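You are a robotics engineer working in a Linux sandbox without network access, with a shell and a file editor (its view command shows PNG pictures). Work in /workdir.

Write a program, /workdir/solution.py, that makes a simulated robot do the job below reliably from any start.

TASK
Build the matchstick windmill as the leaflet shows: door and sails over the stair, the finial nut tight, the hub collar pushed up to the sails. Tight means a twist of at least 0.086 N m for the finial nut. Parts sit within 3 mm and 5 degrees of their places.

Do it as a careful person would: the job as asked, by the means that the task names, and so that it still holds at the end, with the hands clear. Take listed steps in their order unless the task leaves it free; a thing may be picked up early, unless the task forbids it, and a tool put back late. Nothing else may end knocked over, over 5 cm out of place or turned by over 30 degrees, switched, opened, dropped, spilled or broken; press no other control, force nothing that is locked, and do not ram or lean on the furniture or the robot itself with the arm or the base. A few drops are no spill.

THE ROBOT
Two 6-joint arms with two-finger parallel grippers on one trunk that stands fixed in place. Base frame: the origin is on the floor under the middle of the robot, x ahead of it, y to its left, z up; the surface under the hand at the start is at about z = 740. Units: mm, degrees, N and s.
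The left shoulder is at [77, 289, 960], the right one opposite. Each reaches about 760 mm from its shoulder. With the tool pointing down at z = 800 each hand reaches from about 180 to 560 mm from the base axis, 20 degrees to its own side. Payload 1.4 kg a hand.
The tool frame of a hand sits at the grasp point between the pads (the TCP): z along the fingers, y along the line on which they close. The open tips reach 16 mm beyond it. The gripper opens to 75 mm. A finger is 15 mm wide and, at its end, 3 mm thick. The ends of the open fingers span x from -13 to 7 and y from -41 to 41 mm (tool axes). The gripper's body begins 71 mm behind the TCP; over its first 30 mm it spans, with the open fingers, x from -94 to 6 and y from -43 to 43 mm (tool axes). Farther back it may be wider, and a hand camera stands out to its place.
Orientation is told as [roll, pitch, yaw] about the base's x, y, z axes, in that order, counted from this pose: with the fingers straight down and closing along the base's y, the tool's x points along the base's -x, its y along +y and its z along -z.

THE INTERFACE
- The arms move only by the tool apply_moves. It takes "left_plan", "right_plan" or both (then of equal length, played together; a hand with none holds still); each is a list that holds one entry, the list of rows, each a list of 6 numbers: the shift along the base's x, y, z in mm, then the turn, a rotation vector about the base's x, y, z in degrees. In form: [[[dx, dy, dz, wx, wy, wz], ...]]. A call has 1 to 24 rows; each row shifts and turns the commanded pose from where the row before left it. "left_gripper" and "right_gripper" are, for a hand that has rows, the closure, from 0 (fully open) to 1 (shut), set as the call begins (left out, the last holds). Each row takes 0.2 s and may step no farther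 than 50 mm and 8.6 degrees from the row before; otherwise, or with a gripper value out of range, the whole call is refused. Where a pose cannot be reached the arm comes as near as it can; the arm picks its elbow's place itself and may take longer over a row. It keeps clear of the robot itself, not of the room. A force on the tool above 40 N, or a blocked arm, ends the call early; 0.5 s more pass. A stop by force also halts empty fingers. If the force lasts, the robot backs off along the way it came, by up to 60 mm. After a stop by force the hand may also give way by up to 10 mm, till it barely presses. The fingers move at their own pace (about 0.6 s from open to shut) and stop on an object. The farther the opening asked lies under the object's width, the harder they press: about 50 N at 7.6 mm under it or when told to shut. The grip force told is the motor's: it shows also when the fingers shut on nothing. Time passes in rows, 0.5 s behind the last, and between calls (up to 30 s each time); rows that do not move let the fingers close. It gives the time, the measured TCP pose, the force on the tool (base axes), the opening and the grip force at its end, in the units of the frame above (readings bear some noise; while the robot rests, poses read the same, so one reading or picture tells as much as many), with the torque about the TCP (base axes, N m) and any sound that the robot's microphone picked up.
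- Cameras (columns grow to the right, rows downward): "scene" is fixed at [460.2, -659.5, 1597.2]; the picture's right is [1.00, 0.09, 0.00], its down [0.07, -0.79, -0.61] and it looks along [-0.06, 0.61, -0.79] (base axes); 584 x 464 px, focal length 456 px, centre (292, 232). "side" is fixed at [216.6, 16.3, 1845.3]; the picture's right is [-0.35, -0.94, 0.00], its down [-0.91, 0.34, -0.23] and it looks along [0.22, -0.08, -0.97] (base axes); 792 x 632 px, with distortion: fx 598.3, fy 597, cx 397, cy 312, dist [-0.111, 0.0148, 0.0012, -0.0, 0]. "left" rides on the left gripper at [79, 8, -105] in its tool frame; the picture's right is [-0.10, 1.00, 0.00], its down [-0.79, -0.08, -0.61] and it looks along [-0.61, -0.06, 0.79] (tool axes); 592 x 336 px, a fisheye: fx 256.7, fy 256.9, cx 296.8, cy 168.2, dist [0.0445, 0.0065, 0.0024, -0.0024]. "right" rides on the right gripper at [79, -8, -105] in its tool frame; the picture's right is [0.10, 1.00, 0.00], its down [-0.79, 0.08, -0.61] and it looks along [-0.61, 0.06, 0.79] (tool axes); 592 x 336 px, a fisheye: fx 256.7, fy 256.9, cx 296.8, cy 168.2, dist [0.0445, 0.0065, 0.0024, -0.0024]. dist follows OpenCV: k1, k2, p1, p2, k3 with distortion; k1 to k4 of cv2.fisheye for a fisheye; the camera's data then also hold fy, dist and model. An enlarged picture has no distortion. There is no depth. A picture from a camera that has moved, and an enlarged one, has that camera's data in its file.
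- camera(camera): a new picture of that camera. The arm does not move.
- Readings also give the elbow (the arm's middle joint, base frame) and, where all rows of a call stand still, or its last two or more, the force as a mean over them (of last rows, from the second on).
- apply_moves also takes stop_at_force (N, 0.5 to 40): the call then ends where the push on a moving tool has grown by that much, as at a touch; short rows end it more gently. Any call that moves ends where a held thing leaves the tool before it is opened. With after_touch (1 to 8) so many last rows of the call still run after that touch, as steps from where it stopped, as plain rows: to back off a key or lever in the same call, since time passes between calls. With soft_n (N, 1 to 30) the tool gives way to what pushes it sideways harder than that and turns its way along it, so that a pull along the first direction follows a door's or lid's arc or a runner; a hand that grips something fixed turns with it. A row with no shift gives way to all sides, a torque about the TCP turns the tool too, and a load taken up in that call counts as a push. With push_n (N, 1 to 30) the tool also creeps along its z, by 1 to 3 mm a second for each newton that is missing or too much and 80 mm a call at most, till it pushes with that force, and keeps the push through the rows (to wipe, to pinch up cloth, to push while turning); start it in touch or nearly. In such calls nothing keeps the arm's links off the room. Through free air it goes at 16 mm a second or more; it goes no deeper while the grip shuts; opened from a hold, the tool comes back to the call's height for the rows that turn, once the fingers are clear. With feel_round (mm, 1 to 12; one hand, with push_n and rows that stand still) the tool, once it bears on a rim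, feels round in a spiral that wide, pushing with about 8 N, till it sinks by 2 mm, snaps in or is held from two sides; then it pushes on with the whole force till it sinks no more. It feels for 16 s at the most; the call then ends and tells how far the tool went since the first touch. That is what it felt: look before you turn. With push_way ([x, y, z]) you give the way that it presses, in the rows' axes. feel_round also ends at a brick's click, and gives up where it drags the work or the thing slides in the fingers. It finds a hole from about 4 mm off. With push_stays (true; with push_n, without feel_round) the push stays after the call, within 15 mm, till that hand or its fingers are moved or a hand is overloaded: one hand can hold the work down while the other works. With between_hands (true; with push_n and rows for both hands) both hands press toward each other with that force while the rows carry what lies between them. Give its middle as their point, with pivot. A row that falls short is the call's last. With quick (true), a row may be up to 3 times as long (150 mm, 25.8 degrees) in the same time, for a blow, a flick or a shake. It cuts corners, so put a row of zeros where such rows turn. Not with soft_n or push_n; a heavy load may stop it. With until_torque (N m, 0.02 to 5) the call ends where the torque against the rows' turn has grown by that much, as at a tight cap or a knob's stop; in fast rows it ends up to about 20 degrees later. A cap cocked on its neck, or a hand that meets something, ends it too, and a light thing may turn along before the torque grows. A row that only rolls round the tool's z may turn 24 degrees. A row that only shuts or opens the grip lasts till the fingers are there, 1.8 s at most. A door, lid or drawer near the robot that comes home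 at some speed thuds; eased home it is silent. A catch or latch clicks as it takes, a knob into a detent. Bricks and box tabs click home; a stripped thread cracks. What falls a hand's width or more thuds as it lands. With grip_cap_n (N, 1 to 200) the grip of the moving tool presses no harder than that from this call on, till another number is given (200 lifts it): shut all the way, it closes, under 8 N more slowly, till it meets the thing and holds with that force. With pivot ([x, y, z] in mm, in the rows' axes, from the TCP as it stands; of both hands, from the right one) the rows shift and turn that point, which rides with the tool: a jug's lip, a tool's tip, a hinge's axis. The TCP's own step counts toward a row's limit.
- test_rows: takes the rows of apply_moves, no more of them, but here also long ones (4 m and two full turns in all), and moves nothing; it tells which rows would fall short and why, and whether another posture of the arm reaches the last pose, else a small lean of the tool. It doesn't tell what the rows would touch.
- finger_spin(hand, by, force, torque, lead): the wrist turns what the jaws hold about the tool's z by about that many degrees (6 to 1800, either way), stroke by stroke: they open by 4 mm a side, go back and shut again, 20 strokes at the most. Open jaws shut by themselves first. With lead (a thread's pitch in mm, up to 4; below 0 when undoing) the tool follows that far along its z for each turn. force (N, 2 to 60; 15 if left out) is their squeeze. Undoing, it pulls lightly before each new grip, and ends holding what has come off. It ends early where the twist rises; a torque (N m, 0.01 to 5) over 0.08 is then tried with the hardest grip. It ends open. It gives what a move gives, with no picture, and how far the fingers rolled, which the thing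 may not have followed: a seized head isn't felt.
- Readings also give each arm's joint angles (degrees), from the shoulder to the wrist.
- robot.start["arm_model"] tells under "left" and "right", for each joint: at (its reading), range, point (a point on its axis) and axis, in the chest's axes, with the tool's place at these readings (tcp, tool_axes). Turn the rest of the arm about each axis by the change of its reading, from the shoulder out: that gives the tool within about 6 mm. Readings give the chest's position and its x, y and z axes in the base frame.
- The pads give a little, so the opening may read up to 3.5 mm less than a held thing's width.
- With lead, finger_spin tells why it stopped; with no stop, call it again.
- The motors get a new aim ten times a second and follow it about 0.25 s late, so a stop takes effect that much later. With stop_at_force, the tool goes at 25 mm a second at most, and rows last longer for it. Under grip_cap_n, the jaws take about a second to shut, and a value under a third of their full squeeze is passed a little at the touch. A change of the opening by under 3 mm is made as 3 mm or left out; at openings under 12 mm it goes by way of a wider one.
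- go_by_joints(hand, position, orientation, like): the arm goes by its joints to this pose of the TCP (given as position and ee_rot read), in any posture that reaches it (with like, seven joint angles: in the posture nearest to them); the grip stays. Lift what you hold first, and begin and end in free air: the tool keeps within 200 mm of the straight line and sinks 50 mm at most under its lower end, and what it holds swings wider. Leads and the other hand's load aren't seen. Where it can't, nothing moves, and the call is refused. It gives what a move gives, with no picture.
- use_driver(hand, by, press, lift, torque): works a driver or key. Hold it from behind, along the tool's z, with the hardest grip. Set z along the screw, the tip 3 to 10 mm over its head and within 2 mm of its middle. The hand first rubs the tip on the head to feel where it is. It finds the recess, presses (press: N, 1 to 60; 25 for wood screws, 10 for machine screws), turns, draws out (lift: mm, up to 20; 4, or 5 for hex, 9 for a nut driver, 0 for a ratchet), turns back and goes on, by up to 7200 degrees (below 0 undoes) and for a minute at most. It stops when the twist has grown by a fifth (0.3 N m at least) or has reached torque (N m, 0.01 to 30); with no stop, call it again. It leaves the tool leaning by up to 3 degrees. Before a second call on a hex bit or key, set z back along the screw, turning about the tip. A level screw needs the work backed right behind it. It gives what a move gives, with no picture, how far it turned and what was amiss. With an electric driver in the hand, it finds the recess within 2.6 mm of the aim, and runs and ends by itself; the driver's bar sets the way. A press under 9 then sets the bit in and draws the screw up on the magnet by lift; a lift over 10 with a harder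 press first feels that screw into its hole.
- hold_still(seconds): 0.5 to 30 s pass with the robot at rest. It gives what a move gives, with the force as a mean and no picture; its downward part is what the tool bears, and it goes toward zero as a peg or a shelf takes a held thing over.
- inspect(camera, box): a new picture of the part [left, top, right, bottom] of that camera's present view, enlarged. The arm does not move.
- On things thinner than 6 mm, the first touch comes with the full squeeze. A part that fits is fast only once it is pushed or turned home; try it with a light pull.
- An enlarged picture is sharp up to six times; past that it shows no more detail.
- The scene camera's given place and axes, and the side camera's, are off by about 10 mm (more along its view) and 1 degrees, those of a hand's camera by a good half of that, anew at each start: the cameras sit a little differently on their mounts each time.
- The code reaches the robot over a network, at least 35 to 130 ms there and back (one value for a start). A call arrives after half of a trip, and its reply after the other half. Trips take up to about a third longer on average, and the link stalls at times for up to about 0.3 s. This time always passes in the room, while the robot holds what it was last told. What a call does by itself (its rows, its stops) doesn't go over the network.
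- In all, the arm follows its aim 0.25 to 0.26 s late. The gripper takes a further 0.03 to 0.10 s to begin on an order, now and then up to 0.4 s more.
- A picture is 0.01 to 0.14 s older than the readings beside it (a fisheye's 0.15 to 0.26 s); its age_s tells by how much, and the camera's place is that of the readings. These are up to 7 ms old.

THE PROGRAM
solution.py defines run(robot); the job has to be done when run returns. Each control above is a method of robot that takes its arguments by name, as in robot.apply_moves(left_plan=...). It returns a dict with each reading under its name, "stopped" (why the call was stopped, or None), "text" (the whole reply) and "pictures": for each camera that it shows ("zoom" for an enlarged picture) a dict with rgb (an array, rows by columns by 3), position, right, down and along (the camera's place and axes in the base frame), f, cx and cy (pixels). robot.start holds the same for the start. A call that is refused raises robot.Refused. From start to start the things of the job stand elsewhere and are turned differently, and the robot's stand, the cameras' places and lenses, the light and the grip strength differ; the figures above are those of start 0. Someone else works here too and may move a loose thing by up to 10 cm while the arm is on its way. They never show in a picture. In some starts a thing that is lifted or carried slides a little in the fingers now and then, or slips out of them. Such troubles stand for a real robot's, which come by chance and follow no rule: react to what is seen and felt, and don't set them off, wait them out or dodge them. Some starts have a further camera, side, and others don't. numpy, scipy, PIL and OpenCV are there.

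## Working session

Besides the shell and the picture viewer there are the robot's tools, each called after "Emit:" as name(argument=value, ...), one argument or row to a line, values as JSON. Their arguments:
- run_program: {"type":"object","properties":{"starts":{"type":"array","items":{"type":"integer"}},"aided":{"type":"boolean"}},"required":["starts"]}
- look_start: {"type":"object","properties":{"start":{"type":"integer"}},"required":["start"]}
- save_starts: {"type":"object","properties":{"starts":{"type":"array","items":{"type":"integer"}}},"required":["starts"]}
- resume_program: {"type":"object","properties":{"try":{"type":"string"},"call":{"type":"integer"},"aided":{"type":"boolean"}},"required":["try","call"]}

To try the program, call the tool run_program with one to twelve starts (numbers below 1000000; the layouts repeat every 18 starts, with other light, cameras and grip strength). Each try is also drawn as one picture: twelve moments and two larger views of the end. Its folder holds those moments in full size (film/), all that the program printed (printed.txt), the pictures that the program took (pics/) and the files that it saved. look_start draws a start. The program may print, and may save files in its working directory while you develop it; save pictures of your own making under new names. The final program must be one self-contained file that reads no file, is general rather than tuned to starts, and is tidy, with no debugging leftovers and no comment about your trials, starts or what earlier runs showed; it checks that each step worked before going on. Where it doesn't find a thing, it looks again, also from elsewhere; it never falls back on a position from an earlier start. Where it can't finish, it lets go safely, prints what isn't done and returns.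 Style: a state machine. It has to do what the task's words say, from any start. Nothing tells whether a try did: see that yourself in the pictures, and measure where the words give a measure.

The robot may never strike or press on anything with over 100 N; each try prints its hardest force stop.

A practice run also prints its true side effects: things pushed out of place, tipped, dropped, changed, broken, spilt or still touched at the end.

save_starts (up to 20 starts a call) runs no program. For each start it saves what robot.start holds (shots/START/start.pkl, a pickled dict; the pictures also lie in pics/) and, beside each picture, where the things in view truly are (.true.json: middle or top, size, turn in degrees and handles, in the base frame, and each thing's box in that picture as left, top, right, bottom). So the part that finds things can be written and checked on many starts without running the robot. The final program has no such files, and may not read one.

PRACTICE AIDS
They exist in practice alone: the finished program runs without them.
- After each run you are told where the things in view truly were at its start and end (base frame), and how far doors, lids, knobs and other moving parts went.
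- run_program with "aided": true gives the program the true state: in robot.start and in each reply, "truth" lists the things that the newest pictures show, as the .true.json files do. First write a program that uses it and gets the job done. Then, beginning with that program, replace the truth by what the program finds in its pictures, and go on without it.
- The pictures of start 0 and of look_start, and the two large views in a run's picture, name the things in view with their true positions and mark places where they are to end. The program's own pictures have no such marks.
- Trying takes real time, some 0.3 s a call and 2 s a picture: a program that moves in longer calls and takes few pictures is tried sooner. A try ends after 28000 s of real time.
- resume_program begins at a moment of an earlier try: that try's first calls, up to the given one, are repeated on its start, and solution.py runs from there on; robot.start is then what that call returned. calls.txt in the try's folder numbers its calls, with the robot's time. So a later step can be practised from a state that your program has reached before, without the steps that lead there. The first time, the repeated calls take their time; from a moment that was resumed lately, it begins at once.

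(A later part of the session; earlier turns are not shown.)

```bash
cd /workdir && cat src/d_kit.py src/e_vision.py
```

```text
from c_shapes import *

# ----------------------------------------------------------------------------
# The kit. Each part is described as it stands in the finished mill, whose front faces -x.
# ----------------------------------------------------------------------------

BOARD_SIZE, BOARD_THICKNESS = np.array([300.0, 840.0]), 12.0


def peg(z, width=16.0, height=11.0, at=(0, 0)):
    return stack(4, [(z, width), (z + height - 1, width), (z + height, width - 2)], WOOD, at)


def socket(width=16.5, at=(0, 0)):
    return stack(4, [(-0.1, width), (1, width)], DARK, at)


def panel(low, high, width, zs, material, quarter=0):
    """A thin panel on a wall of a tier that tapers from width low to width high."""
    corners = [(-(low + (high - low) * z / 30) / 2 - depth, y, z)
               for y in (-width / 2, width / 2) for z in zs for depth in (0.1, -0.5)]
    return np.array(corners) @ turn(Z, quarter * 90 * DEG).T, material


def door_tier_solids():
    return [stack(8, [(0, 60), (30, 55)], BROWN), peg(30), socket(),
            panel(60, 55, 13.5, (11.3, 28.5), WHITE)]


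def tier_solids(low, band):
    high, between = low - 5, low - 5 * 21.7 / 30
    return [stack(8, [(0, low), (21.7, between)], WOOD), stack(8, [(21.7, between), (30, high)], band),
            peg(30), socket()] + [panel(low, high, 6.5, (7, 17), DARK, k) for k in range(4)]


def gallery_solids():
    return [stack(8, [(0, 84), (5, 84)], BROWN), stack(8, [(5, 49), (18, 49)], BROWN), peg(18), socket()]


def stair_solids():
    return [box((-16, 16), 24, (0, 4.2), WOOD), box((-8, 16), 24, (4.2, 8.6), WOOD),
            box((0, 16), 24, (8.6, 13), WOOD), socket(9.5, (8, 0))]


def head_solids():
    return [box((-30, 45), 40, (0, 26), WOOD), peg(26, 15, 8.6), socket(),
            stack(12, [(34.6, 5.5), (57.5, 5.5)], STEEL), box((26, 41), 5.3, (25, 26.1), DARK),
            box((-30.1, -29), 8.4, (11.2, 19.6), DARK)]


def roof_solids():
    return [stack(4, [(0, 44), (9, 44), (22, 18)], RED), box(6.5, 6.5, (21, 22.1), DARK), socket(15.5)]


def nut_solids():
    ball = [(18 + 5.2 * np.sin(a), 10.4 * np.cos(a)) for a in np.radians([-70, -35, 0, 30])]
    return [stack(20, [(0, 17.8), (12, 17.8)], BRASS), stack(12, ball + [(25.3, 1)], BRASS),
            stack(12, [(-0.1, 6), (1, 6)], DARK)]


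def vane_solids():
    outline = [(-7.5, 13), (8, 13), (26.5, 27), (26.5, 53), (-7.5, 39)]
    return [(np.array([(x, y, z) for x, z in outline for y in (-2.5, 2.5)], float), WOOD),
            box(15, 5, (0, 13), WOOD)]


def shaft_solids():
    return placed(LAID, [stack(4, [(-45.5, 6), (-44.5, 8), (18, 8), (19, 6)], WOOD),
                         stack(4, [(-16, 16), (0, 16)], BROWN)])


def sail_solids(colour):
    solids = [box(7, 23.5, 23.5, colour), box(7.2, 9.3, 9.3, DARK), box(5, 132, 4.3, colour)]
    for sign in (-1, 1):
        solids.append(box(2, (sign * 21.3, sign * 65.9), 23.6, WHITE))
        for y in np.linspace(22.4, 64.8, 5):
            solids.append(box(3.5, (sign * y - 1.2, sign * y + 1.2), 24, colour))
    return solids


def collar_solids():
    return placed(LAID, [stack(8, [(-6, 22), (6, 22)], GREEN)]) + [box(12.2, 8.4, 8.4, DARK)]


def ground_solids():
    solids = [box(136, 116, (0, 12), GREEN), peg(12, at=(10, 0)), peg(12, 9, 7, at=(-30, 0))]
    for sign in (-1, 1):
        solids += [box((sign * 68.5, sign * 77.5), 82, (0, 8), BEECH),
                   box(96, (sign * 58.5, sign * 67.5), (0, 8), BEECH)]
    return solids


def board_solids():
    """The board with its mat, and the table round it; the origin is the middle of the mat."""
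    return [box(*BOARD_SIZE, (-0.1, 0), MAT), box(*BOARD_SIZE, (-BOARD_THICKNESS, -0.1), RIM),
            box(900, 2000, (-40, -BOARD_THICKNESS), TABLE)]


def holder_solids():
    """The blocks on the board in which the sails and the vane come."""
    return [box((-109.4, -90.6), (-293.7, -256.3), (0, 26), BEECH),
            box((46, 74.4), (-374.4, -355.6), (0, 13), BEECH),
            box((-25, -18.5), (-285, -265), (0, 11.6), BEECH),
            box((-11, -4.5), (-285, -265), (0, 11.6), BEECH)]


# A finger's sections in the tool's frame, from its tip back: z, least x, inner and outer face.
FINGER = [(16, -6.9, 0.05, 2.6), (-9.8, -27.7, 0.75, 7.0), (-45.8, -64.2, 3.8, 21.7), (-62, -64.2, 3.8, 21.7)]
PALM = box((-96, 8), 92, (-200, -58), BLACK)


def finger_solids(opening):
    return [(np.array([(x, sign * (opening / 2 + y), z) for z, back, inner, outer in pair
                       for x in (back, 6) for y in (inner, outer)]), BLACK)
            for sign in (-1, 1) for pair in itertools.pairwise(FINGER)]
from d_kit import *

# ----------------------------------------------------------------------------
# Vision: colours, edges, and the fit of shapes to a picture
# ----------------------------------------------------------------------------

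# The look of each material from shade to full light, after white balance.
SHADES = {
    WOOD: [(45, 28, 14), (100, 68, 36), (170, 128, 78), (225, 190, 140), (248, 232, 195)],
    BROWN: [(22, 10, 7), (55, 25, 15), (120, 65, 40), (195, 130, 95)],
    RED: [(35, 6, 5), (90, 15, 12), (160, 40, 32), (215, 75, 62)],
    GREEN: [(12, 22, 8), (40, 70, 25), (100, 140, 75), (150, 185, 125)],
    BLUE: [(8, 12, 35), (25, 40, 95), (70, 95, 165), (120, 145, 215)],
    BRASS: [(45, 30, 8), (110, 80, 22), (190, 150, 60), (245, 215, 130)],
    STEEL: [(70, 68, 66), (235, 233, 230)],
    WHITE: [(70, 66, 58), (150, 146, 138), (235, 232, 225)],
    DARK: [(5, 4, 4), (35, 26, 20)],
    BEECH: [(70, 48, 30), (150, 115, 80), (240, 205, 165)],
    RIM: [(30, 22, 15), (75, 55, 38), (130, 105, 85)],
    MAT: [(35, 36, 39), (95, 97, 105), (165, 168, 182)],
    TABLE: [(70, 70, 71), (250, 250, 252)],
    BLACK: [(5, 5, 5), (55, 55, 56)],
}
# Brightness and two colour differences, weighted by how much they tell.
OPPONENT = np.array([[0.1, 0.1, 0.1], [1.0, -1.0, 0.0], [0.35, 0.35, -0.7]], np.float32).T


def colour_costs():
    """A table, by colour in 64 steps a channel, of how unlike each material it is."""
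    level = np.arange(64, dtype=np.float32) * 4 + 1.5
    rgb = np.stack(np.meshgrid(level, level, level, indexing="ij"), -1).reshape(-1, 3)
    seen = rgb @ OPPONENT
    table = np.full((len(rgb), OTHER + 1), 3.0, np.float32)
    for material, shades in SHADES.items():
        knots = np.array(shades, np.float32) @ OPPONENT
        wanted = np.stack([np.interp(seen[:, 0], knots[:, 0], k) for k in knots.T], 1)
        off, strength = seen - wanted, norm(wanted[:, 1:])
        hue = unit(wanted[:, 1:] + 1e-3)
        along = (off[:, 1:] * hue).sum(1)
        across = off[:, 1] * hue[:, 1] - off[:, 2] * hue[:, 0]
        noise = 2.5 + 0.04 * seen[:, 0]
        square = ((off[:, 0] / 3) ** 2 + (along / (noise + 0.2 * strength)) ** 2
                  + (across / (noise + 0.05 * strength)) ** 2)
        table[:, material] = 2 * np.log1p(square / 3)
    return table


COSTS = colour_costs()


def costs_of(rgb):
    index = np.clip(rgb, 0, 255).astype(np.int32) >> 2
    return COSTS[(index[..., 0] << 12) + (index[..., 1] << 6) + index[..., 2]]


def sample(image, uv):
    """Values of an image at pixel positions of any shape."""
    flat = uv.reshape(len(uv), -1, 2).astype(np.float32)
    values = cv2.remap(image, flat, None, cv2.INTER_LINEAR, borderMode=cv2.BORDER_REPLICATE)
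    return values.reshape(uv.shape[:-1] + image.shape[2:])


class View:
    """A picture without distortion, and the best known pose of its camera."""

    def __init__(self, picture, at, gain=1.0, screens=()):
        self.pose, self.f, self.screens = at, picture["f"], list(screens)
        self.middle = np.array([picture["cx"], picture["cy"]]) - 0.5
        self.rgb = picture["rgb"].astype(np.float32) * np.float32(gain)
        self.size = np.array(self.rgb.shape[1::-1])
        self.closed, self.lines, self.doubt = {}, None, spread(0.01, 0.003)

    def local(self, points):
        return (points - self.pose[:3, 3]) @ self.pose[:3, :3]

    def project(self, points):
        local = self.local(points)
        return local[..., :2] / np.maximum(local[..., 2:], 1e-3) * self.f + self.middle

    def rays(self, uv):
        local = np.concatenate([(uv - self.middle) / self.f, np.ones(uv.shape[:-1] + (1,))], -1)
        return unit(local @ self.pose[:3, :3].T)

    def on_plane(self, uv, height):
        rays = self.rays(uv)
        return self.pose[:3, 3] + rays * (height - self.pose[2, 3]) / np.minimum(rays[..., 2:], -1e-3)

    def shows(self, uv, border=2):
        return ((uv > border) & (uv < self.size - 1 - border)).all(-1)

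    def plain(self, point):
        """The picture with the dark joints between the matchsticks near a point filled in."""
        width = int(np.clip(round(0.2 * self.f / max(self.local(point)[2], 50)), 0, 2)) * 2 + 1
        if width not in self.closed:
            kernel = cv2.getStructuringElement(cv2.MORPH_ELLIPSE, (width, width))
            smooth = cv2.GaussianBlur(self.rgb, (0, 0), 0.6)
            self.closed[width] = cv2.morphologyEx(smooth, cv2.MORPH_CLOSE, kernel)
        return self.closed[width]

    def ridges(self):
        """How much brighter than its surroundings each pixel of the mat is."""
        if self.lines is None:
            soft = cv2.GaussianBlur(self.rgb, (0, 0), 1.0)
            grey, broad = soft.mean(2), cv2.GaussianBlur(soft.mean(2), (0, 0), 2.5)
            mat = cv2.erode((costs_of(soft)[..., MAT] < 2.5).astype(np.uint8), np.ones((7, 7)))
            self.lines = np.clip((grey - broad) / (broad + 10), -0.04, 0.04) * mat
        return self.lines

    def cast(self, uv, bodies):
        """Range, material, surface normal and body number that pixels should show."""
        rays = self.rays(uv)
        depth, material = np.full(len(uv), np.inf), np.full(len(uv), OTHER)
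        normal, number = np.zeros((len(uv), 3)), np.full(len(uv), -1)
        for k, body in enumerate(bodies):
            shape, rot = body.shape, body.pose[:3, :3]
            reach, plane = shape.cast((self.pose[:3, 3] - body.pose[:3, 3]) @ rot, rays @ rot)
            nearer = reach < depth
            depth[nearer], number[nearer] = reach[nearer], k
            material[nearer] = shape.materials[shape.owner[plane[nearer]]]
            normal[nearer] = shape.normals[plane[nearer]] @ rot.T
        return depth, material, normal, number


class Edges:
    """The points of some bodies' edges that a view should show, and what lies on either side."""

    def __init__(self, view, bodies, others=()):
        eye = view.pose[:3, 3]
        points, steps, index = [], [], []
        for body in bodies:
            shape = body.shape
            facing = shape.normals @ apply(inv(body.pose), eye) + shape.offsets > 0
            one, two = shape.sides.T
            sharp = (shape.normals[one] * shape.normals[two]).sum(1) < 0.6
            keep = np.flatnonzero((facing[one] != facing[two]) | (facing[one] & sharp))
            points.append(apply(body.pose, shape.edge_points[keep]))
            steps.append(shape.edge_steps[keep] @ body.pose[:3, :3].T)
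            index.append(keep)
        points, steps, index = np.vstack(points), np.vstack(steps), np.concatenate(index)
        uv = view.project(points)
        along = view.project(points + steps / 2) - view.project(points - steps / 2)
        scale = view.f / np.maximum(view.local(points)[:, 2], 1e-3)
        keep = view.shows(uv, 4) & (norm(along) > 0.25 * scale * norm(steps))
        points, uv, along, scale, index = (a[keep] for a in (points, uv, along, scale, index))
        across = unit(along)[:, ::-1] * [1, -1]
        side = across * np.maximum(0.45 * scale, 1.2)[:, None]
        hits = view.cast(np.vstack([uv, uv - side, uv + side]), list(bodies) + list(others))
        depth, material, normal, number = (np.split(a, 3) for a in hits)
        reach = norm(points - eye)
        own = [(number[k] >= 0) & (number[k] < len(bodies)) for k in (1, 2)]
        hidden = [(depth[k] < reach - 1.5) & ~own[k - 1] for k in (1, 2)]
        rise = normal[1][:, 2] - normal[2][:, 2]
        keep = ((depth[0] > reach - 0.6) & ~hidden[0] & ~hidden[1] & (own[0] | own[1])
                & ((material[1] != material[2]) | (np.abs(rise) > 0.5)))
        self.points, self.along, self.across = points[keep], along[keep], across[keep]
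        self.scale, self.rise, self.index = scale[keep], rise[keep], index[keep]
        self.materials = material[1][keep], material[2][keep]
        self.own = own[0][keep], own[1][keep]

    def find(self, view, points, reach):
        """Where the picture shows these edges within reach mm: offsets in pixels, and weights."""
        count, rows = 12, np.arange(len(points))
        step = np.maximum(reach * self.scale / 8, 0.6)
        offsets = np.arange(-count, count + 1)
        line = view.project(points)[:, None] + (offsets * step[:, None])[..., None] * self.across[:, None]
        taps = np.array([-0.4, -0.2, 0, 0.2, 0.4])[:, None] * self.along[:, None, None]
        rgb = sample(view.plain(points.mean(0)), line[:, :, None] + taps).mean(2)

        costs = costs_of(rgb)
        sides = [costs[rows, :, material] for material in self.materials]
        for k in (0, 1):
            rest = costs.copy()
            rest[rows, :, self.materials[1 - k]] = np.inf
            sides[k] = np.where(self.own[k][:, None], sides[k], np.minimum(sides[k], rest.min(2) + 1))
        same = (self.materials[0] == self.materials[1])[:, None]
        lead = np.cumsum(np.c_[0 * step, np.tanh((sides[1] - sides[0]) / 2)], 1)
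        inner = np.arange(4, 2 * count - 3)
        colour = (lead[:, inner] - lead[:, inner - 4] - lead[:, inner + 5] + lead[:, inner + 1]) / 8

        seen = rgb @ OPPONENT * np.float32([3.0, 1.3, 1.3])
        change = (seen[:, inner + 1] - seen[:, inner - 1]
                  + 0.5 * (seen[:, inner + 2] - seen[:, inner - 2]))
        strength = norm(change) / (14 + 0.12 * seen[:, inner, 0])
        shading = np.tanh(-change[..., 0] * np.sign(self.rise)[:, None] / 40)
        fitting = np.exp(-np.minimum(sides[0], sides[1])[:, inner] / 6)
        evidence = np.log1p(strength) + np.where(same, shading * fitting - 0.6, 1.5 * colour)
        score = evidence - 0.6 * (offsets[inner] / 8) ** 2
        best = np.clip(score.argmax(1), 1, len(inner) - 2)
        low, mid, high = (evidence[rows, best + k] for k in (-1, 0, 1))
        fine = np.clip(0.5 * (high - low) / np.maximum(2 * mid - low - high, 1e-3), -0.7, 0.7)
        return (offsets[inner][best] + fine) * step, np.clip(mid - 0.5, 0, 1.5) / 1.5

    def slopes(self, view, points):
        """By how many pixels each edge moves across itself for a shift of its point."""
        local = view.local(points)
        depthwise = -(self.across * local[:, :2]).sum(1) / local[:, 2]
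        return np.c_[self.across, depthwise] * (view.f / local[:, 2:]) @ view.pose[:3, :3].T


NO_ROWS = np.zeros((0, 6)), np.zeros(0), np.zeros(0), np.zeros(0)


def edge_rows(view, bodies, others, reach, origin):
    """How edges move for a motion of bodies about origin, how far off they are, and their weights."""
    edges = Edges(view, bodies, others) if bodies else None
    if not edges or len(edges.points) < 3:
        return NO_ROWS
    offsets, clear = edges.find(view, edges.points, reach)
    across = edges.slopes(view, edges.points) / edges.scale[:, None]
    return (np.c_[across, np.cross(edges.points - origin, across)], offsets / edges.scale, clear,
            np.hypot(0.2, 0.5 / edges.scale))


class Grid:
    """The pieces of the mat's lines that a view shows: one every 10 mm, each fifth one stronger."""

    PIECES = np.array([(axis, k % 5 == 0, *np.roll([way * (BOARD_SIZE[axis] / 2 - 10 * k), b], axis), 0)
                       for axis, way in ((0, -1), (1, 1)) for k in range(1, int(BOARD_SIZE[axis] / 10))
                       for b in np.arange(20, BOARD_SIZE[1 - axis] - 19, 20) - BOARD_SIZE[1 - axis] / 2])

    def __init__(self, view, board, others):
        points = apply(board.pose, self.PIECES[:, 2:])
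        sight = points - view.pose[:3, 3]
        keep = np.flatnonzero(view.shows(view.project(points), 8) & (view.local(points)[:, 2] > 40)
                              & (sight[:, 2] < -0.3 * norm(sight)))
        keep = keep[view.cast(view.project(points[keep]), others)[3] < 0]
        keep = keep[np.argsort(norm(sight[keep]) * (1 - 0.4 * self.PIECES[keep, 1]))[:500]]
        self.axis, self.strong = self.PIECES[keep, 0].astype(int), self.PIECES[keep, 1] > 0
        self.points, self.across = points[keep], board.pose[:3, :3].T[self.axis]
        self.pixel = view.local(self.points)[:, 2] / view.f
        rise = (sight[keep] * self.across).sum(1) / sight[keep, 2]
        self.slant = self.across - Z * rise[:, None]

    def profiles(self, view, offsets):
        lines = self.points[:, None] + offsets[..., None] * self.across[:, None]
        along = np.linspace(-9, 9, 16)[:, None] * np.cross(Z, self.across)[:, None, None]
        return sample(view.ridges(), view.project(lines[:, :, None] + along)).mean(2)

    def slopes(self, origin):
        return np.c_[unit(self.slant), np.cross(self.points - origin, unit(self.slant))]

    def lock(self, view, doubt):
        """The camera's motion, likely under its covariance, that brings most lines onto the picture's."""
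        offsets, slopes = np.linspace(-16, 16, 81), self.slopes(view.pose[:3, 3]) * norm(self.slant)[:, None]
        profiles = np.clip(self.profiles(view, offsets), 0, 0.02) * (1 + self.strong)[:, None]
        profiles = cv2.GaussianBlur(profiles.astype(np.float32), (9, 1), 1.3)
        random, root = np.random.default_rng(0), np.linalg.cholesky(doubt)
        tries, rows = random.normal(size=(3000, 6)) * 1.5, np.arange(len(slopes)) * len(offsets)
        for width in (0.6, 0.4, 0.25, 0.15, 0):
            index = np.clip(tries @ (slopes @ root).T / 0.4 + 40.5, 0, 80).astype(np.int32)
            score = profiles.ravel()[index + rows].mean(1) / (profiles.mean() + 1e-9)
            best = tries[np.argsort(0.01 * (tries ** 2).sum(1) - score)[:40]]
            tries = np.vstack([best, np.repeat(best, 15, 0) + random.normal(size=(600, 6)) * width])
        return root @ best[0]

    def rows(self, view, reach):
        """As edge_rows, for a motion of the mat about the camera."""
        if not len(self.points):
            return NO_ROWS
        step = np.maximum(0.5 * self.pixel * norm(self.slant), reach / 8)
        profile = self.profiles(view, np.arange(-8, 9) * step[:, None])
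        best, rows = profile[:, 1:-1].argmax(1) + 1, np.arange(len(step))
        low, mid, high = (profile[rows, best + k] for k in (-1, 0, 1))
        fine = np.clip(0.5 * (high - low) / np.maximum(2 * mid - low - high, 1e-6), -0.7, 0.7)
        return (self.slopes(view.pose[:3, 3]), (best - 8 + fine) * step / norm(self.slant),
                4 * np.clip(mid / 0.006 - 0.25, 0, 1), np.hypot(0.08, 0.35 * self.pixel))


def robust_step(rows, reach, stiffness, pull):
    """The motion that best explains the rows under a prior, what they tell, and the share that agrees."""
    slopes, misses, clear, noise = (np.concatenate(a) for a in zip(*rows))
    step, weights = np.linalg.solve(stiffness, pull), 0 * clear
    step *= min(1, 0.2 * reach / max(np.abs(slopes @ step).max(initial=0), 1e-9))
    for narrowing in (0.8, 0.5, 0.3, 0.25, 0.25):
        width = np.maximum(narrowing * reach, noise)
        weights = clear / (1 + ((misses - slopes @ step) / width) ** 2) ** 2 / (2 * width) ** 2
        told = slopes.T @ (slopes * weights[:, None])
        step = np.linalg.solve(told + stiffness, slopes.T @ (weights * misses) + pull)
    agreeing = (clear > 0.25) & (np.abs(misses - slopes @ step) < 2 * noise)
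    return step, told, agreeing


def narrowing_reaches(first):
    """Search distances from the first down to 1 mm."""
    count = int(np.ceil(np.log(max(first, 1.5)) / np.log(1.5))) + 1
    return np.r_[np.geomspace(max(first, 1.5), 1, count), 1]


class Fit:
    """The outcome of fitting: a pose, its covariance, and the share and number of edges that agree."""

    def __init__(self, at, doubt, agreeing):
        self.pose, self.doubt = at, doubt
        self.share, self.count = agreeing.sum() / max(len(agreeing), 1), agreeing.sum()


def fit_together(bodies, doubts, views, others, reach, starts=None):
    """Fits bodies and cameras to the edges in the views; each is expected at its pose, within its doubt."""
    bodies = [Body(body.shape, body.pose) for body in bodies]
    things = bodies + views
    expected = [thing.pose for thing in things]
    stiffness = np.linalg.inv(block_diag(*doubts, *(view.doubt for view in views)))
    for body, start in zip(bodies, starts or ()):
        body.pose = start
    for reach in narrowing_reaches(reach):
        rows = []
        for (b, body), (v, view) in itertools.product(enumerate(bodies), enumerate(views, len(bodies))):
            rest = [other for other in bodies if other is not body] + list(others) + view.screens
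            own, *measured = edge_rows(view, [body], rest, reach, body.pose[:3, 3])
            slopes = np.zeros((len(own), len(things), 6))
            slopes[:, b], slopes[:, v] = own, -own
            slopes[:, v, 3:] -= np.cross(body.pose[:3, 3] - view.pose[:3, 3], own[:, :3])
            rows.append((slopes.reshape(len(own), 6 * len(things)), *measured))
        pull = stiffness @ np.concatenate([gap(thing.pose, at) for thing, at in zip(things, expected)])
        step, told, agreeing = robust_step(rows, reach, stiffness, pull)
        for thing, own in zip(things, step.reshape(-1, 6)):
            thing.pose = moved(thing.pose, own)
    doubt = np.linalg.inv(told + stiffness)
    counts = np.cumsum([len(row[0]) for row in rows])[len(views) - 1::len(views)]
    return [Fit(body.pose, doubt[6 * b:6 * b + 6, 6 * b:6 * b + 6], own)
            for b, (body, own) in enumerate(zip(bodies, np.split(agreeing, counts)))]


def fit_shape(shape, expected, doubt, views, others, reach, start=None):
    """Fits one shape and leaves the cameras as they are."""
    views = [copy.copy(view) for view in views]
    return fit_together([Body(shape, expected)], [doubt], views, others, reach, [expected if start is None else start])[0]


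def fit_camera(view, doubt, board, anchors, others, reach):
    """Moves a view's camera to where the mat and some known bodies are seen in their places."""
    expected, stiffness, grid = view.pose, np.linalg.inv(doubt), None
    others = list(others) + view.screens
    for reach in narrowing_reaches(reach):
        if reach < 3 and grid is None:
            grid = Grid(view, board, anchors + others)
            if len(grid.points) > 30:
                view.pose = moved(view.pose, -grid.lock(view, doubt))
        if grid is None:
            rows = [edge_rows(view, [board] + anchors, others, reach, view.pose[:3, 3])]
        else:
            rows = [edge_rows(view, anchors, [board] + others, reach, view.pose[:3, 3]),
                    grid.rows(view, reach)]
        step, told, agreeing = robust_step(rows, reach, stiffness, stiffness @ gap(expected, view.pose))
        view.pose, doubt = moved(view.pose, -step), np.linalg.inv(told / 10 + stiffness)
    return Fit(view.pose, np.linalg.inv(told + stiffness / 25), agreeing)
```

```bash
cd /workdir && cat src/f_space.py src/g_hand.py src/h_scene.py
```

```text
from e_vision import *

# ----------------------------------------------------------------------------
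# Free space: the arm as a set of balls, and how far they keep from bodies
# ----------------------------------------------------------------------------


def finger_points():
    """Points on the finger that closes toward -y, as it stands when shut."""
    zs, backs, inners, outers = np.array(FINGER[::-1]).T
    points = []
    for z in (16, 13, 10, 6, 2, -3, -9, -16, -24, -33, -45, -60):
        back, inner, outer = (np.interp(z, zs, a) for a in (backs, inners, outers))
        count = int((6 - back) / (4.5 if z > -10 else 8 if z > -30 else 14)) + 2
        points += [(x, y, z) for x in np.linspace(back, 6, count) for y in (inner, outer)]
    return np.array(points)


FINGER_POINTS = finger_points()
# x, y, z and radius, in the tool's frame, of the gripper's body and of the camera on its rod.
BODY_BALLS = np.array([(x, y, -84, 18) for x in (-82, -57, -32, -6) for y in (-32, -11, 11, 32)]
                      + [(-44, 0, z, 35) for z in (-115, -140, -165)]
                      + [(x, 0, -115, 10) for x in (0, 16, 32, 48, 64)]
                      + [(86, y, -114, 17) for y in (-8, 8)], float)
# The same for the links behind the gripper, by the number of the link.
LINK_BALLS = {1: np.array([(0, 0, z, 45) for z in (130, 200, 264)], float),
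              2: np.array([(x, 0, 55, 42) for x in (50, 100, 150, 200, 245)], float),
              3: np.array([(30, 0, 20, 38), (74, 0, 0, 36), (74, 0, 60, 44)], float)}


def gripper_balls(opening):
    """The gripper in the tool's frame."""
    finger = np.vstack([np.c_[FINGER_POINTS, np.zeros(len(FINGER_POINTS))],
                        [(x, 13, -68, 13) for x in (-86, -64, -42, -20, -2)]]) + [0, opening / 2, 0, 0]
    return np.vstack([finger, finger * [1, -1, 1, 1], BODY_BALLS])


def shape_balls(shape, at):
    """A carried shape, as points along its edges."""
    points = np.vstack([shape.corners, shape.edge_points[::3]])
    points = points[np.unique(np.round(points / 3), axis=0, return_index=True)[1]]
    return np.c_[apply(at, points), np.zeros(len(points))]


def link_balls(side, tools):
    """Centres and radii of the arm behind the gripper, for a stack of tool poses."""
    frames = links(side, inverse(side, tools))
    return (np.concatenate([apply(frames[k], balls[:, :3]) for k, balls in LINK_BALLS.items()], -2),
            np.concatenate([balls[:, 3] for balls in LINK_BALLS.values()]))


def clearance(centres, radii, bodies, enough=25.0):
    """For each of a stack of sets of balls, their least distance from the bodies, up to enough."""
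    least = np.full(len(centres), float(enough))
    low, high = (centres - radii[:, None]).min(1) - enough, (centres + radii[:, None]).max(1) + enough
    for body in bodies:
        shape, corners = body.shape, apply(body.pose, body.shape.corners)
        sets = np.flatnonzero(((low < corners.max(0)) & (high > corners.min(0))).all(1))
        local = (centres[sets] - body.pose[:3, 3]) @ body.pose[:3, :3]
        outside = (np.abs(local - shape.centre) - (shape.high - shape.centre)).max(-1)
        which, ball = np.nonzero(outside < radii + least[sets, None])
        if len(which):
            np.minimum.at(least, sets[which], shape.distance(local[which, ball]) - radii[ball])
    return least


def straight(start, end, step=4.0):
    """Poses along the straight way from one pose to another, without the first."""
    way = gap(start, end)
    count = int(np.ceil(max(norm(way[:3]) / step, norm(way[3:]) / DEG / step * 2.5, 1)))
    return np.array([moved(start, way * k / count) for k in range(1, count + 1)])


def joint_line(side, start, end, step):
    """Joint angles from start to end, without the first, about step mm and step / 6 degrees apart."""
    tools = forward(side, np.linspace(start, end, 7))
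    ways = gaps(tools[:-1], tools[1:])
    longest = max(norm(ways[:, :3]).max(), norm(ways[:, 3:]).max() / DEG * 6) * 6
    return np.linspace(start, end, int(longest / step) + 2)[1:]
from f_space import *

# ----------------------------------------------------------------------------
# A hand: its moves against the joints' friction, its grip and its camera
# ----------------------------------------------------------------------------

FULL_OPENING = 75.0
# How far each joint trails its command by friction, and its stiffness in N mm per radian.
FRICTION = np.radians([0.35, 1.15, 0.7, 0.65, 0.65, 0.6])
RUN_UP = np.radians([0.6, 1.0, 1.0, 1.2, 0.9, 1.0])
SCATTER = np.radians([0.12, 0.35, 0.35, 0.17, 0.1, 0.2])
STIFFNESS = np.array([80e3, 80e3, 80e3, 10e3, 10e3, 10e3])


class Trouble(Exception):
    """A step did not work."""


class Load:
    """A part in a hand, with its pose in the tool's frame."""

    def __init__(self, part, at):
        self.part, self.pose = part, at


def camera_pose(picture):
    u, _, v = np.linalg.svd(np.c_[picture["right"], picture["down"], picture["along"]])
    return pose(u @ v, picture["position"])


class Hand:
    """One arm with its gripper and camera. Poses are true ones unless they are called read."""

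    def __init__(self, robot, name):
        self.robot, self.name, self.side = robot, name, SIDES[name]
        self.model, self.play = ArmModel(self.side), np.zeros(6)
        self.read(robot.start)
        self.command = self.q.copy()
        self.trail = np.array([-FRICTION, FRICTION])
        self.lens = robot.start["pictures"][name]
        self.read_mount = inv(self.reading) @ camera_pose(self.lens)
        self.mount_error = np.eye(4)
        self.gain = np.ones(3)
        self.load = None

    def read(self, reply):
        angles = Rotation.from_euler("xyz", reply[f"{self.name}_ee_rot"], degrees=True)
        self.reading = pose(angles.as_matrix() @ DOWN, reply[f"{self.name}_position"])
        self.q = inverse(self.side, self.reading)
        self.opening = reply[f"{self.name}_grip_width"]
        self.force = np.array(reply[f"{self.name}_ft_force"])
        self.reply = reply

    @property
    def tool(self):
        return self.model.true(self.q, self.play)

    @property
    def mount(self):
        return self.mount_error @ self.read_mount

    def gripper(self):
        return Body(Shape(finger_solids(self.opening) + [PALM], 200), self.tool)

    # Moves

    def run(self, commands, **options):
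        """Plays a list of joint commands, split where one is too long for a row."""
        steps = []
        for before, command in itertools.pairwise([self.command, *commands]):
            steps.extend(joint_line(self.side, before, command, 48))
        for first in range(0, len(steps), 24):
            chunk, before = np.array(steps[first:first + 24]), self.q
            tools = forward(self.side, np.vstack([self.command, chunk]))
            rows = gaps(tools[:-1], tools[1:]) / np.r_[1, 1, 1, DEG, DEG, DEG]
            self.read(self.robot.apply_moves(**{f"{self.name}_plan": [rows.tolist()]}, **options))
            self.command = chunk[-1]
            self.track_backlash(before, chunk)
            if self.reply["stopped"]:
                self.command = self.q.copy()
                raise Trouble(f"the {self.name} arm was stopped: {self.reply['stopped']}")

    def reset(self, q=None):
        """Sets the commanded pose outright, after a call that has left it somewhere unknown."""
        self.command = self.q.copy() if q is None else q
        at, before = forward(self.side, self.command), self.q
        angles = Rotation.from_matrix(at[:3, :3] @ DOWN).as_euler("xyz", degrees=True)
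        self.read(self.robot.go_by_joints(hand=self.name, position=at[:3, 3].tolist(), orientation=angles.tolist(),
                                          like=self.reply[f"{self.name}_joint angles"]))
        self.track_backlash(before, [self.command])

    def track_backlash(self, before, commands):
        motor = [before]
        for command in commands:
            motor.append(np.clip(motor[-1], command - self.trail[1], command - self.trail[0]))
        steps = np.diff(motor, axis=0)
        made, wanted = self.q - before, motor[-1] - before
        one_way = np.abs(steps).sum(0) < np.abs(wanted) + 0.1 * DEG
        for step in np.where(one_way, made / len(steps), steps):
            self.play = np.clip(self.play + step / ArmModel.BACKLASH, -1, 1)

    def follow(self, path, **options):
        """Goes through joint readings, leading each joint by as much as it trails."""
        way, commands = np.zeros(6), []
        for before, q in itertools.pairwise([self.q, *path]):
            way = np.clip(way + (q - before) / (0.25 * FRICTION), -1, 1)
            commands.append(q + self.trail.mean(0) + way * np.diff(self.trail, axis=0)[0] / 2)
        last_stretch = path[-1] - (self.q if len(path) < 3 else path[-3])
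        self.run(commands, **options)
        for joint in np.flatnonzero((np.abs(way) == 1) & (np.abs(last_stretch) > FRICTION)):
            k, trailed = int(way[joint] > 0), self.command[joint] - self.q[joint]
            self.trail[k, joint] += 0.15 * np.clip(trailed - self.trail[k, joint], -0.5 * DEG, 0.5 * DEG)

    def joints_along(self, tools):
        """Joint readings for a row of poses that begins where the hand is."""
        path, play = self.model.joints(tools, self.play), [self.play]
        for step in np.diff(np.vstack([self.q, path]), axis=0):
            play.append(np.clip(play[-1] + step / ArmModel.BACKLASH, -1, 1))
        return self.model.joints(tools, np.array(play[1:]))

    def glide(self, tool, step=6.0, **options):
        """Goes straight to a pose, by step mm a row."""
        self.follow(self.joints_along(straight(self.tool, tool, step)), **options)

    def line_up(self, point, spot, way, tolerance=0.45):
        """Sets two joints so that a turn of a third carries a point of the tool through a spot.

        A joint cannot make a small step, for it sticks and then slips; so it takes a run-up, from
        the side away from the work, until it happens to stop in the right place. Gives the third
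        joint and its turn for a millimetre along way.
        """
        slopes = jacobian(self.side, self.q, apply(self.tool, point))[:3].T
        driver = int(np.argmax(np.abs(unit(slopes) @ way) - 0.1 * (norm(slopes) < 300) - (norm(slopes) < 120)))
        pair = list(max(itertools.combinations(np.delete(np.arange(5), driver), 2), key=lambda two: abs(
            np.linalg.det(unit(slopes[[driver, *two]]))) / (norm(slopes) * SCATTER)[list(two)].sum()))
        sides = np.where(slopes @ way > 0, 1.0, -1.0)
        rest, lead = self.q.copy(), FRICTION * 1.25
        for attempt in range(14):
            turns = np.zeros(6)
            for _ in range(2):
                reached = apply(self.model.true(self.q + turns, self.play), point)
                turns[[driver] + pair] += np.linalg.solve(slopes[[driver] + pair].T, spot - reached)
            across = (slopes - np.outer(slopes @ way / (slopes[driver] @ way), slopes[driver])) * turns[:, None]
            if norm(across.sum(0)) < tolerance * (1 + attempt / 14):
                break
            moving = [j for j in pair if norm(across[j]) > 0.6 * tolerance] or pair
            play = np.where(np.isin(np.arange(6), moving), sides, self.play)
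            wanted = self.q + turns + ArmModel.BACKLASH * (play - self.play)
            back, fore = rest.copy(), rest.copy()
            back[moving] = (wanted - sides * (RUN_UP + FRICTION))[moving]
            fore[moving] = (wanted + sides * lead)[moving]
            self.run([back, back, back, fore, fore])
            self.play[moving] = sides[moving]
            lead[moving] += 0.6 * (sides * (wanted - self.q))[moving]
            rest[moving] = (self.q + 0.3 * sides * FRICTION)[moving]
        return driver, 1 / (slopes[driver] @ way), rest

    def grip(self, opening, **options):
        closure = float(np.clip(1 - opening / FULL_OPENING, 0, 1))
        self.run([self.command], **{f"{self.name}_gripper": closure}, **options)

    # The camera

    def picture(self, point, radius):
        """An enlarged view of a ball in the room."""
        lens, local = self.lens, apply(inv(self.tool @ self.mount), point)
        off = np.arctan2(norm(local[:2]), local[2])
        off *= 1 + sum(k * off ** (2 * n + 2) for n, k in enumerate(lens["dist"]))
        middle = unit(local[:2]) * off * lens["f"] + [lens["cx"], lens["cy"]]
        size = np.array(lens["rgb"].shape[1::-1])
        half = np.clip(np.arctan2(radius, norm(local)) * lens["f"], 50, size[1] / 2)
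        middle = np.clip(middle, half, size - half)
        frame = np.r_[middle - half, middle + half].round().astype(int).tolist()
        picture = self.robot.inspect(camera=self.name, box=frame)["pictures"]["zoom"]
        mount = self.mount_error @ inv(self.reading) @ camera_pose(picture)
        mount[:3, 3] = self.mount[:3, 3]
        view = View(picture, self.tool @ mount, self.gain, [self.gripper()])
        view.mount = mount
        return view
from g_hand import *

# ----------------------------------------------------------------------------
# The scene: what stands where, and how the hands get round it
# ----------------------------------------------------------------------------

MAT_HEIGHT = 752.0
GROUND_ON_BOARD = shift(15, 0, 0)
MAT_COLOUR = np.array(SHADES[MAT][1]) / np.mean(SHADES[MAT][1])


def surroundings_solids():
    """Room to keep out of, from the board's middle: the leaflet behind it, the tools to its right."""
    leaflet = [(x + 0.35 * (z + 12), y, z) for x in (168, 500) for y in (-285, 230) for z in (-12, 330)]
    return [(np.array(leaflet, float), OTHER), box((48, 174), (-690, -478), (-12, 10), OTHER),
            box((-185, 35), (-700, -535), (-12, 110), OTHER)]


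class NoWay(Trouble):
    """An arm cannot get to a pose."""


class Scene:
    """Both hands and all that is known to stand on the table."""

    def __init__(self, robot):
        self.robot = robot
        self.hands = [Hand(robot, name) for name in SIDES]
        self.board = Body(Shape(board_solids(), 8), shift(450, 100, MAT_HEIGHT))
        self.ground = Body(Shape(ground_solids(), 3), None)
        self.holders = Body(Shape(holder_solids(), 4), None)
        self.surroundings = Body(Shape(surroundings_solids(), 200), None)
        self.set_board(self.board.pose)
        self.parts = []

    def set_board(self, at):
        self.board.pose = self.holders.pose = self.surroundings.pose = at
        self.ground.pose = at @ GROUND_ON_BOARD

    def standing(self, without=()):
        """The bodies that are known and not in a hand."""
        held = [hand.load.part for hand in self.hands if hand.load]
        parts = [part for part in self.parts if part.pose is not None and part not in held]
        return [body for body in [self.board, self.ground, self.holders] + parts if body not in without]

    def other(self, hand):
        return self.hands[self.hands[0] is hand]

    # Getting about

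    def room(self, hand, tools, opening=None, carried=None, without=(), enough=25.0, brush=0.0):
        """How far the arm keeps from everything at some tool poses; the tips may come nearer the mat by brush."""
        balls = gripper_balls(hand.opening if opening is None else opening)
        if carried is not None:
            balls = np.vstack([balls, carried])
        centres, radii = link_balls(hand.side, tools)
        centres = np.concatenate([centres, apply(tools, balls[:, :3])], 1)
        tips = np.r_[0 * radii, (balls[:, 2] > 5) * (balls[:, 3] == 0) * brush]
        radii = np.r_[radii, balls[:, 3]]
        things = self.standing([self.board, *without]) + [self.surroundings]
        return np.minimum(clearance(centres, radii, things, enough),
                          clearance(centres, radii - tips, [self.board], enough))

    def arm_balls(self, hand, tools):
        balls = np.vstack([BODY_BALLS[[0, 3, 12, 15, 16, 18, -1]] + [0, 0, 0, 10], (-10, 0, -20, 55)])
        centres, radii = link_balls(hand.side, tools)
        return np.concatenate([centres, apply(tools, balls[:, :3])], -2), np.r_[radii, balls[:, 3]]

    def room_between_arms(self, hand, tools, other_tool=None):
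        other = self.other(hand)
        theirs, their_radii = self.arm_balls(other, other.tool if other_tool is None else other_tool)
        ours, radii = self.arm_balls(hand, tools)
        return (norm(ours[:, :, None] - theirs) - radii[:, None] - their_radii).min((1, 2))

    def route(self, hand, goal):
        """Corners, in joint readings, of a way to a pose that keeps clear of everything."""
        start, end = hand.q, hand.model.joints(goal)
        carried = shape_balls(hand.load.part.shape, hand.load.pose) if hand.load else None

        def room_at(qs):
            tools = hand.model.true(np.array(qs))
            return np.minimum(self.room(hand, tools, carried=carried), self.room_between_arms(hand, tools))

        end_rooms = room_at([start, end])

        def free(a, b):
            qs = np.vstack([a, joint_line(hand.side, a, b, 16)])
            away = [norm(forward(hand.side, qs)[:, :3, 3] - forward(hand.side, q)[:3, 3]) for q in (start, end)]
            needed = np.minimum(20, np.minimum(*(r - 1.5 + 0.1 * d for r, d in zip(end_rooms, away))))
            return (room_at(qs[::4]) > needed[::4]).all() and (room_at(qs) > needed).all()

        def raised(tool, up, back):
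            inward = unit((shoulder(hand.side) - tool[:3, 3]) * [1, 1, 0])
            q = hand.model.joints(shift(up * Z + back * inward) @ tool)
            return np.clip(q, LOWEST + np.radians([4, 4, 18, 4, 4, 4]), HIGHEST - 4 * DEG)

        if free(start, end):
            return [end]
        detours = [(0, 0), (30, 0), (60, 20), (0, 60), (110, 30), (50, 110), (170, 60), (130, 150), (240, 130)]
        outs, ins = ([(norm(d), q) for d in detours for q in [raised(tool, *d) if any(d) else own] if free(own, q)]
                     for tool, own in ((hand.tool, start), (goal, end)))
        for (_, a), (_, b) in sorted(itertools.product(outs, ins), key=lambda p: p[0][0] + p[1][0]):
            if free(a, b):
                return [a, b, end]
        raise NoWay(f"the {hand.name} arm finds no free way")

    def travel(self, hand, goal):
        """Takes a hand to a pose through free air, slowing toward the end."""
        path = [hand.q]
        for corner in self.route(hand, goal):
            if norm(corner - path[-1]) > 1e-6:
                path.extend(joint_line(hand.side, path[-1], corner, 26 if hand.load else 36))
        if len(path) > 1:
            hand.follow(path[1:-1] + [path[-1] + share * (path[-2] - path[-1]) for share in (0.4, 0.12, 0)])

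    def rest_pose(self, hand):
        return pose(tool_axes(hand.side * 25 * DEG, 10 * DEG), (235, hand.side * 400, 1010))

    def park(self, hand):
        if norm(gap(hand.tool, self.rest_pose(hand))[:3]) > 30:
            self.travel(hand, self.rest_pose(hand))

    def aimed(self, hand, point, distance, rot, off_axis=20.0):
        """The tool pose with axes rot that shows a point, from a distance, beside the fingers."""
        sight = hand.mount[:3, :3] @ [0, -np.sin(off_axis * DEG), np.cos(off_axis * DEG)]
        return pose(rot, point - (rot @ (distance * sight + hand.mount[:3, 3])[..., None])[..., 0])

    def viewpoints(self, hand, point, distances):
        """Tool poses within reach that show a point, and the camera's lines of sight."""
        ahead = np.arctan2(*(point - shoulder(hand.side))[1::-1])
        heading, lean, roll, distance = np.stack(np.meshgrid(
            np.radians(np.arange(-75, 76, 15)), np.radians(np.arange(0, 61, 15)), np.radians([-60, -30, 0, 30, 60]),
            distances)).reshape(4, -1)
        tools = self.aimed(hand, point, distance[:, None], tool_axes(ahead + heading, lean, roll))
        tools = tools[(slack(hand.model.joints(tools, rounds=0)) > 8) & (tools[:, 2, 3] > MAT_HEIGHT + 60)]
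        return tools, point - (tools @ hand.mount)[:, :3, 3]

    def go_to_best(self, hand, tools, costs, point, apart=35.0):
        """Takes a hand to the cheapest of some viewpoints that is free and has a clear view of a point."""
        order = np.argsort(costs + norm(hand.model.joints(tools, rounds=0) - hand.q) / 8)
        order = order[self.room_between_arms(hand, tools[order]) > apart]
        for batch in np.array_split(order[:200], 10) if len(order) > 9 else [order]:
            for tool in tools[batch[self.room(hand, tools[batch]) > 22]] if len(batch) else ():
                try:
                    return self.travel(hand, tool)
                except NoWay:
                    pass
        raise Trouble(f"the {hand.name} hand finds no place to look from")

    def watch(self, hand, point):
        """Puts a hand where its camera sees a point across the line of sight of the other hand's."""
        theirs = unit(point - (self.other(hand).tool @ self.other(hand).mount)[:3, 3])
        tools, sights = self.viewpoints(hand, point, (230, 290, 360))
        costs = (unit(sights) @ theirs) ** 2 * 3 + norm(sights) / 300 + (unit(sights)[:, 2] + 0.42) ** 2 * 8
        self.go_to_best(hand, tools, costs, point)

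    # Looking

    def bodies(self, without=()):
        """All parts and fixtures where they are, held ones too."""
        held = [Body(h.load.part.shape, h.tool @ h.load.pose) for h in self.hands
                if h.load and h.load.part not in without]
        return self.standing(without) + held

    def look(self, hand, point, radius):
        """A view of a ball in the room, with the camera's place checked against the mat."""
        view = self.picture(hand, point, radius)
        if not self.place_camera(hand, view):
            if norm(hand.q - hand.model.latest[0]) > 4 * DEG:
                self.locate(hand)
            view.pose, view.screens[0].pose = hand.tool @ view.mount, hand.tool
            if norm(hand.q - hand.model.latest[0]) < 4 * DEG:
                view.doubt = carried(ArmModel.SCATTER * 3, view.pose[:3, 3] - hand.tool[:3, 3])
        return view

    def picture(self, hand, point, radius):
        view = hand.picture(point, radius)
        view.screens.append(self.other(hand).gripper())
        return view

    def locate(self, hand, reach=2.0):
        """Checks a camera's place from a wide picture of the mat where it sees the most of it."""
        camera = hand.tool @ hand.mount
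        points = apply(self.board.pose, Grid.PIECES[::7, 2:])
        sights = points - camera[:3, 3]
        local = unit(sights) @ camera[:3, :3]
        view = View(hand.lens, camera)
        shown = (local[:, 2] > 0.5) & (np.abs(local[:, 1]) < 0.55) & (unit(sights)[:, 2] < -0.35)
        screens = self.bodies([self.board]) + [h.gripper() for h in self.hands]
        shown[shown] = view.cast(view.project(points[shown]), screens)[3] < 0 if shown.any() else False
        if shown.sum() < 10:
            return False
        near = (local[shown] @ local[shown].T > np.cos(24 * DEG)) / norm(sights[shown]) ** 2
        middle = np.average(points[shown], 0, near[near.sum(1).argmax()])
        return self.place_camera(hand, self.picture(hand, middle, 0.5 * norm(middle - camera[:3, 3])), reach)

    def place_camera(self, hand, view, reach=2.0):
        """Moves a view's camera to where the mat says it is, and teaches the arm's model that."""
        tool, others = hand.tool, self.bodies([self.board, self.ground])
        lever, expected = view.pose[:3, 3] - tool[:3, 3], view.pose
        view.doubt = 2 * carried(hand.model.uncertainty(hand.q, hand.play), lever)
        view.fit = fit = fit_camera(view, view.doubt, self.board, [self.ground], others, reach)
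        if fit.share < 0.65 or fit.count < 100:
            view.pose = expected
            return False
        self.balance(hand, view, others + [self.ground])
        hand.model.learn(hand.q, hand.play, view.pose @ inv(view.mount), carried(fit.doubt, -lever))
        view.doubt = np.linalg.inv(np.linalg.inv(fit.doubt) / 4 + np.linalg.inv(view.doubt))
        view.screens[0].pose = view.pose @ inv(view.mount)
        return True

    def balance(self, hand, view, others):
        """Sets the camera's colour gains so that the mat has its known colour."""
        uv = np.stack(np.meshgrid(*(np.linspace(20, n - 20, 16) for n in view.size)), -1).reshape(-1, 2)
        uv = uv[view.cast(uv, [self.board] + others + view.screens)[1] == MAT]
        if len(uv) > 40:
            rgb = sample(cv2.blur(view.rgb, (7, 7)), uv)
            seen = np.median(rgb / (rgb.mean(1, keepdims=True) + 1), 0)
            hand.gain = hand.gain * np.clip(MAT_COLOUR / seen * seen.mean(), 0.9, 1.1) ** 0.5

    def measure_mount(self, hand):
        """Finds how the camera sits on the hand from a picture of the open fingers."""
        view = hand.picture(apply(hand.tool, (0, 0, 0)), 72)
        view.pose, view.screens = view.mount, []
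        shape = Shape(finger_solids(hand.opening)[:2] + finger_solids(hand.opening)[3:5], 1.5)
        view.screens = [Body(Shape([box((-94, 8), 130, (-100, -42), BLACK)], 200), np.eye(4))]
        fit = fit_shape(shape, np.eye(4), spread(8, 0.5), [view], [], 9)
        if fit.share > 0.45:
            hand.mount_error = inv(fit.pose) @ hand.mount_error
        return fit

    def ground_in(self, view):
        """Where in the room a view shows the middle of the green ground; None if it does not."""
        costs = costs_of(cv2.GaussianBlur(view.rgb, (0, 0), 2))
        green = (costs.argmin(2) == GREEN).astype(np.uint8)
        found = []
        for outline in cv2.findContours(green, cv2.RETR_EXTERNAL, cv2.CHAIN_APPROX_SIMPLE)[0]:
            if len(outline) > 8:
                flat = view.on_plane(outline[:, 0].astype(float), MAT_HEIGHT + 12)[:, :2]
                middle, sides, _ = cv2.minAreaRect(flat.astype(np.float32))
                found.append((np.abs(np.sort(sides) - [116, 136]).max(), middle))
        return np.r_[min(found)[1], MAT_HEIGHT + 12] if found and min(found)[0] < 24 else None
```

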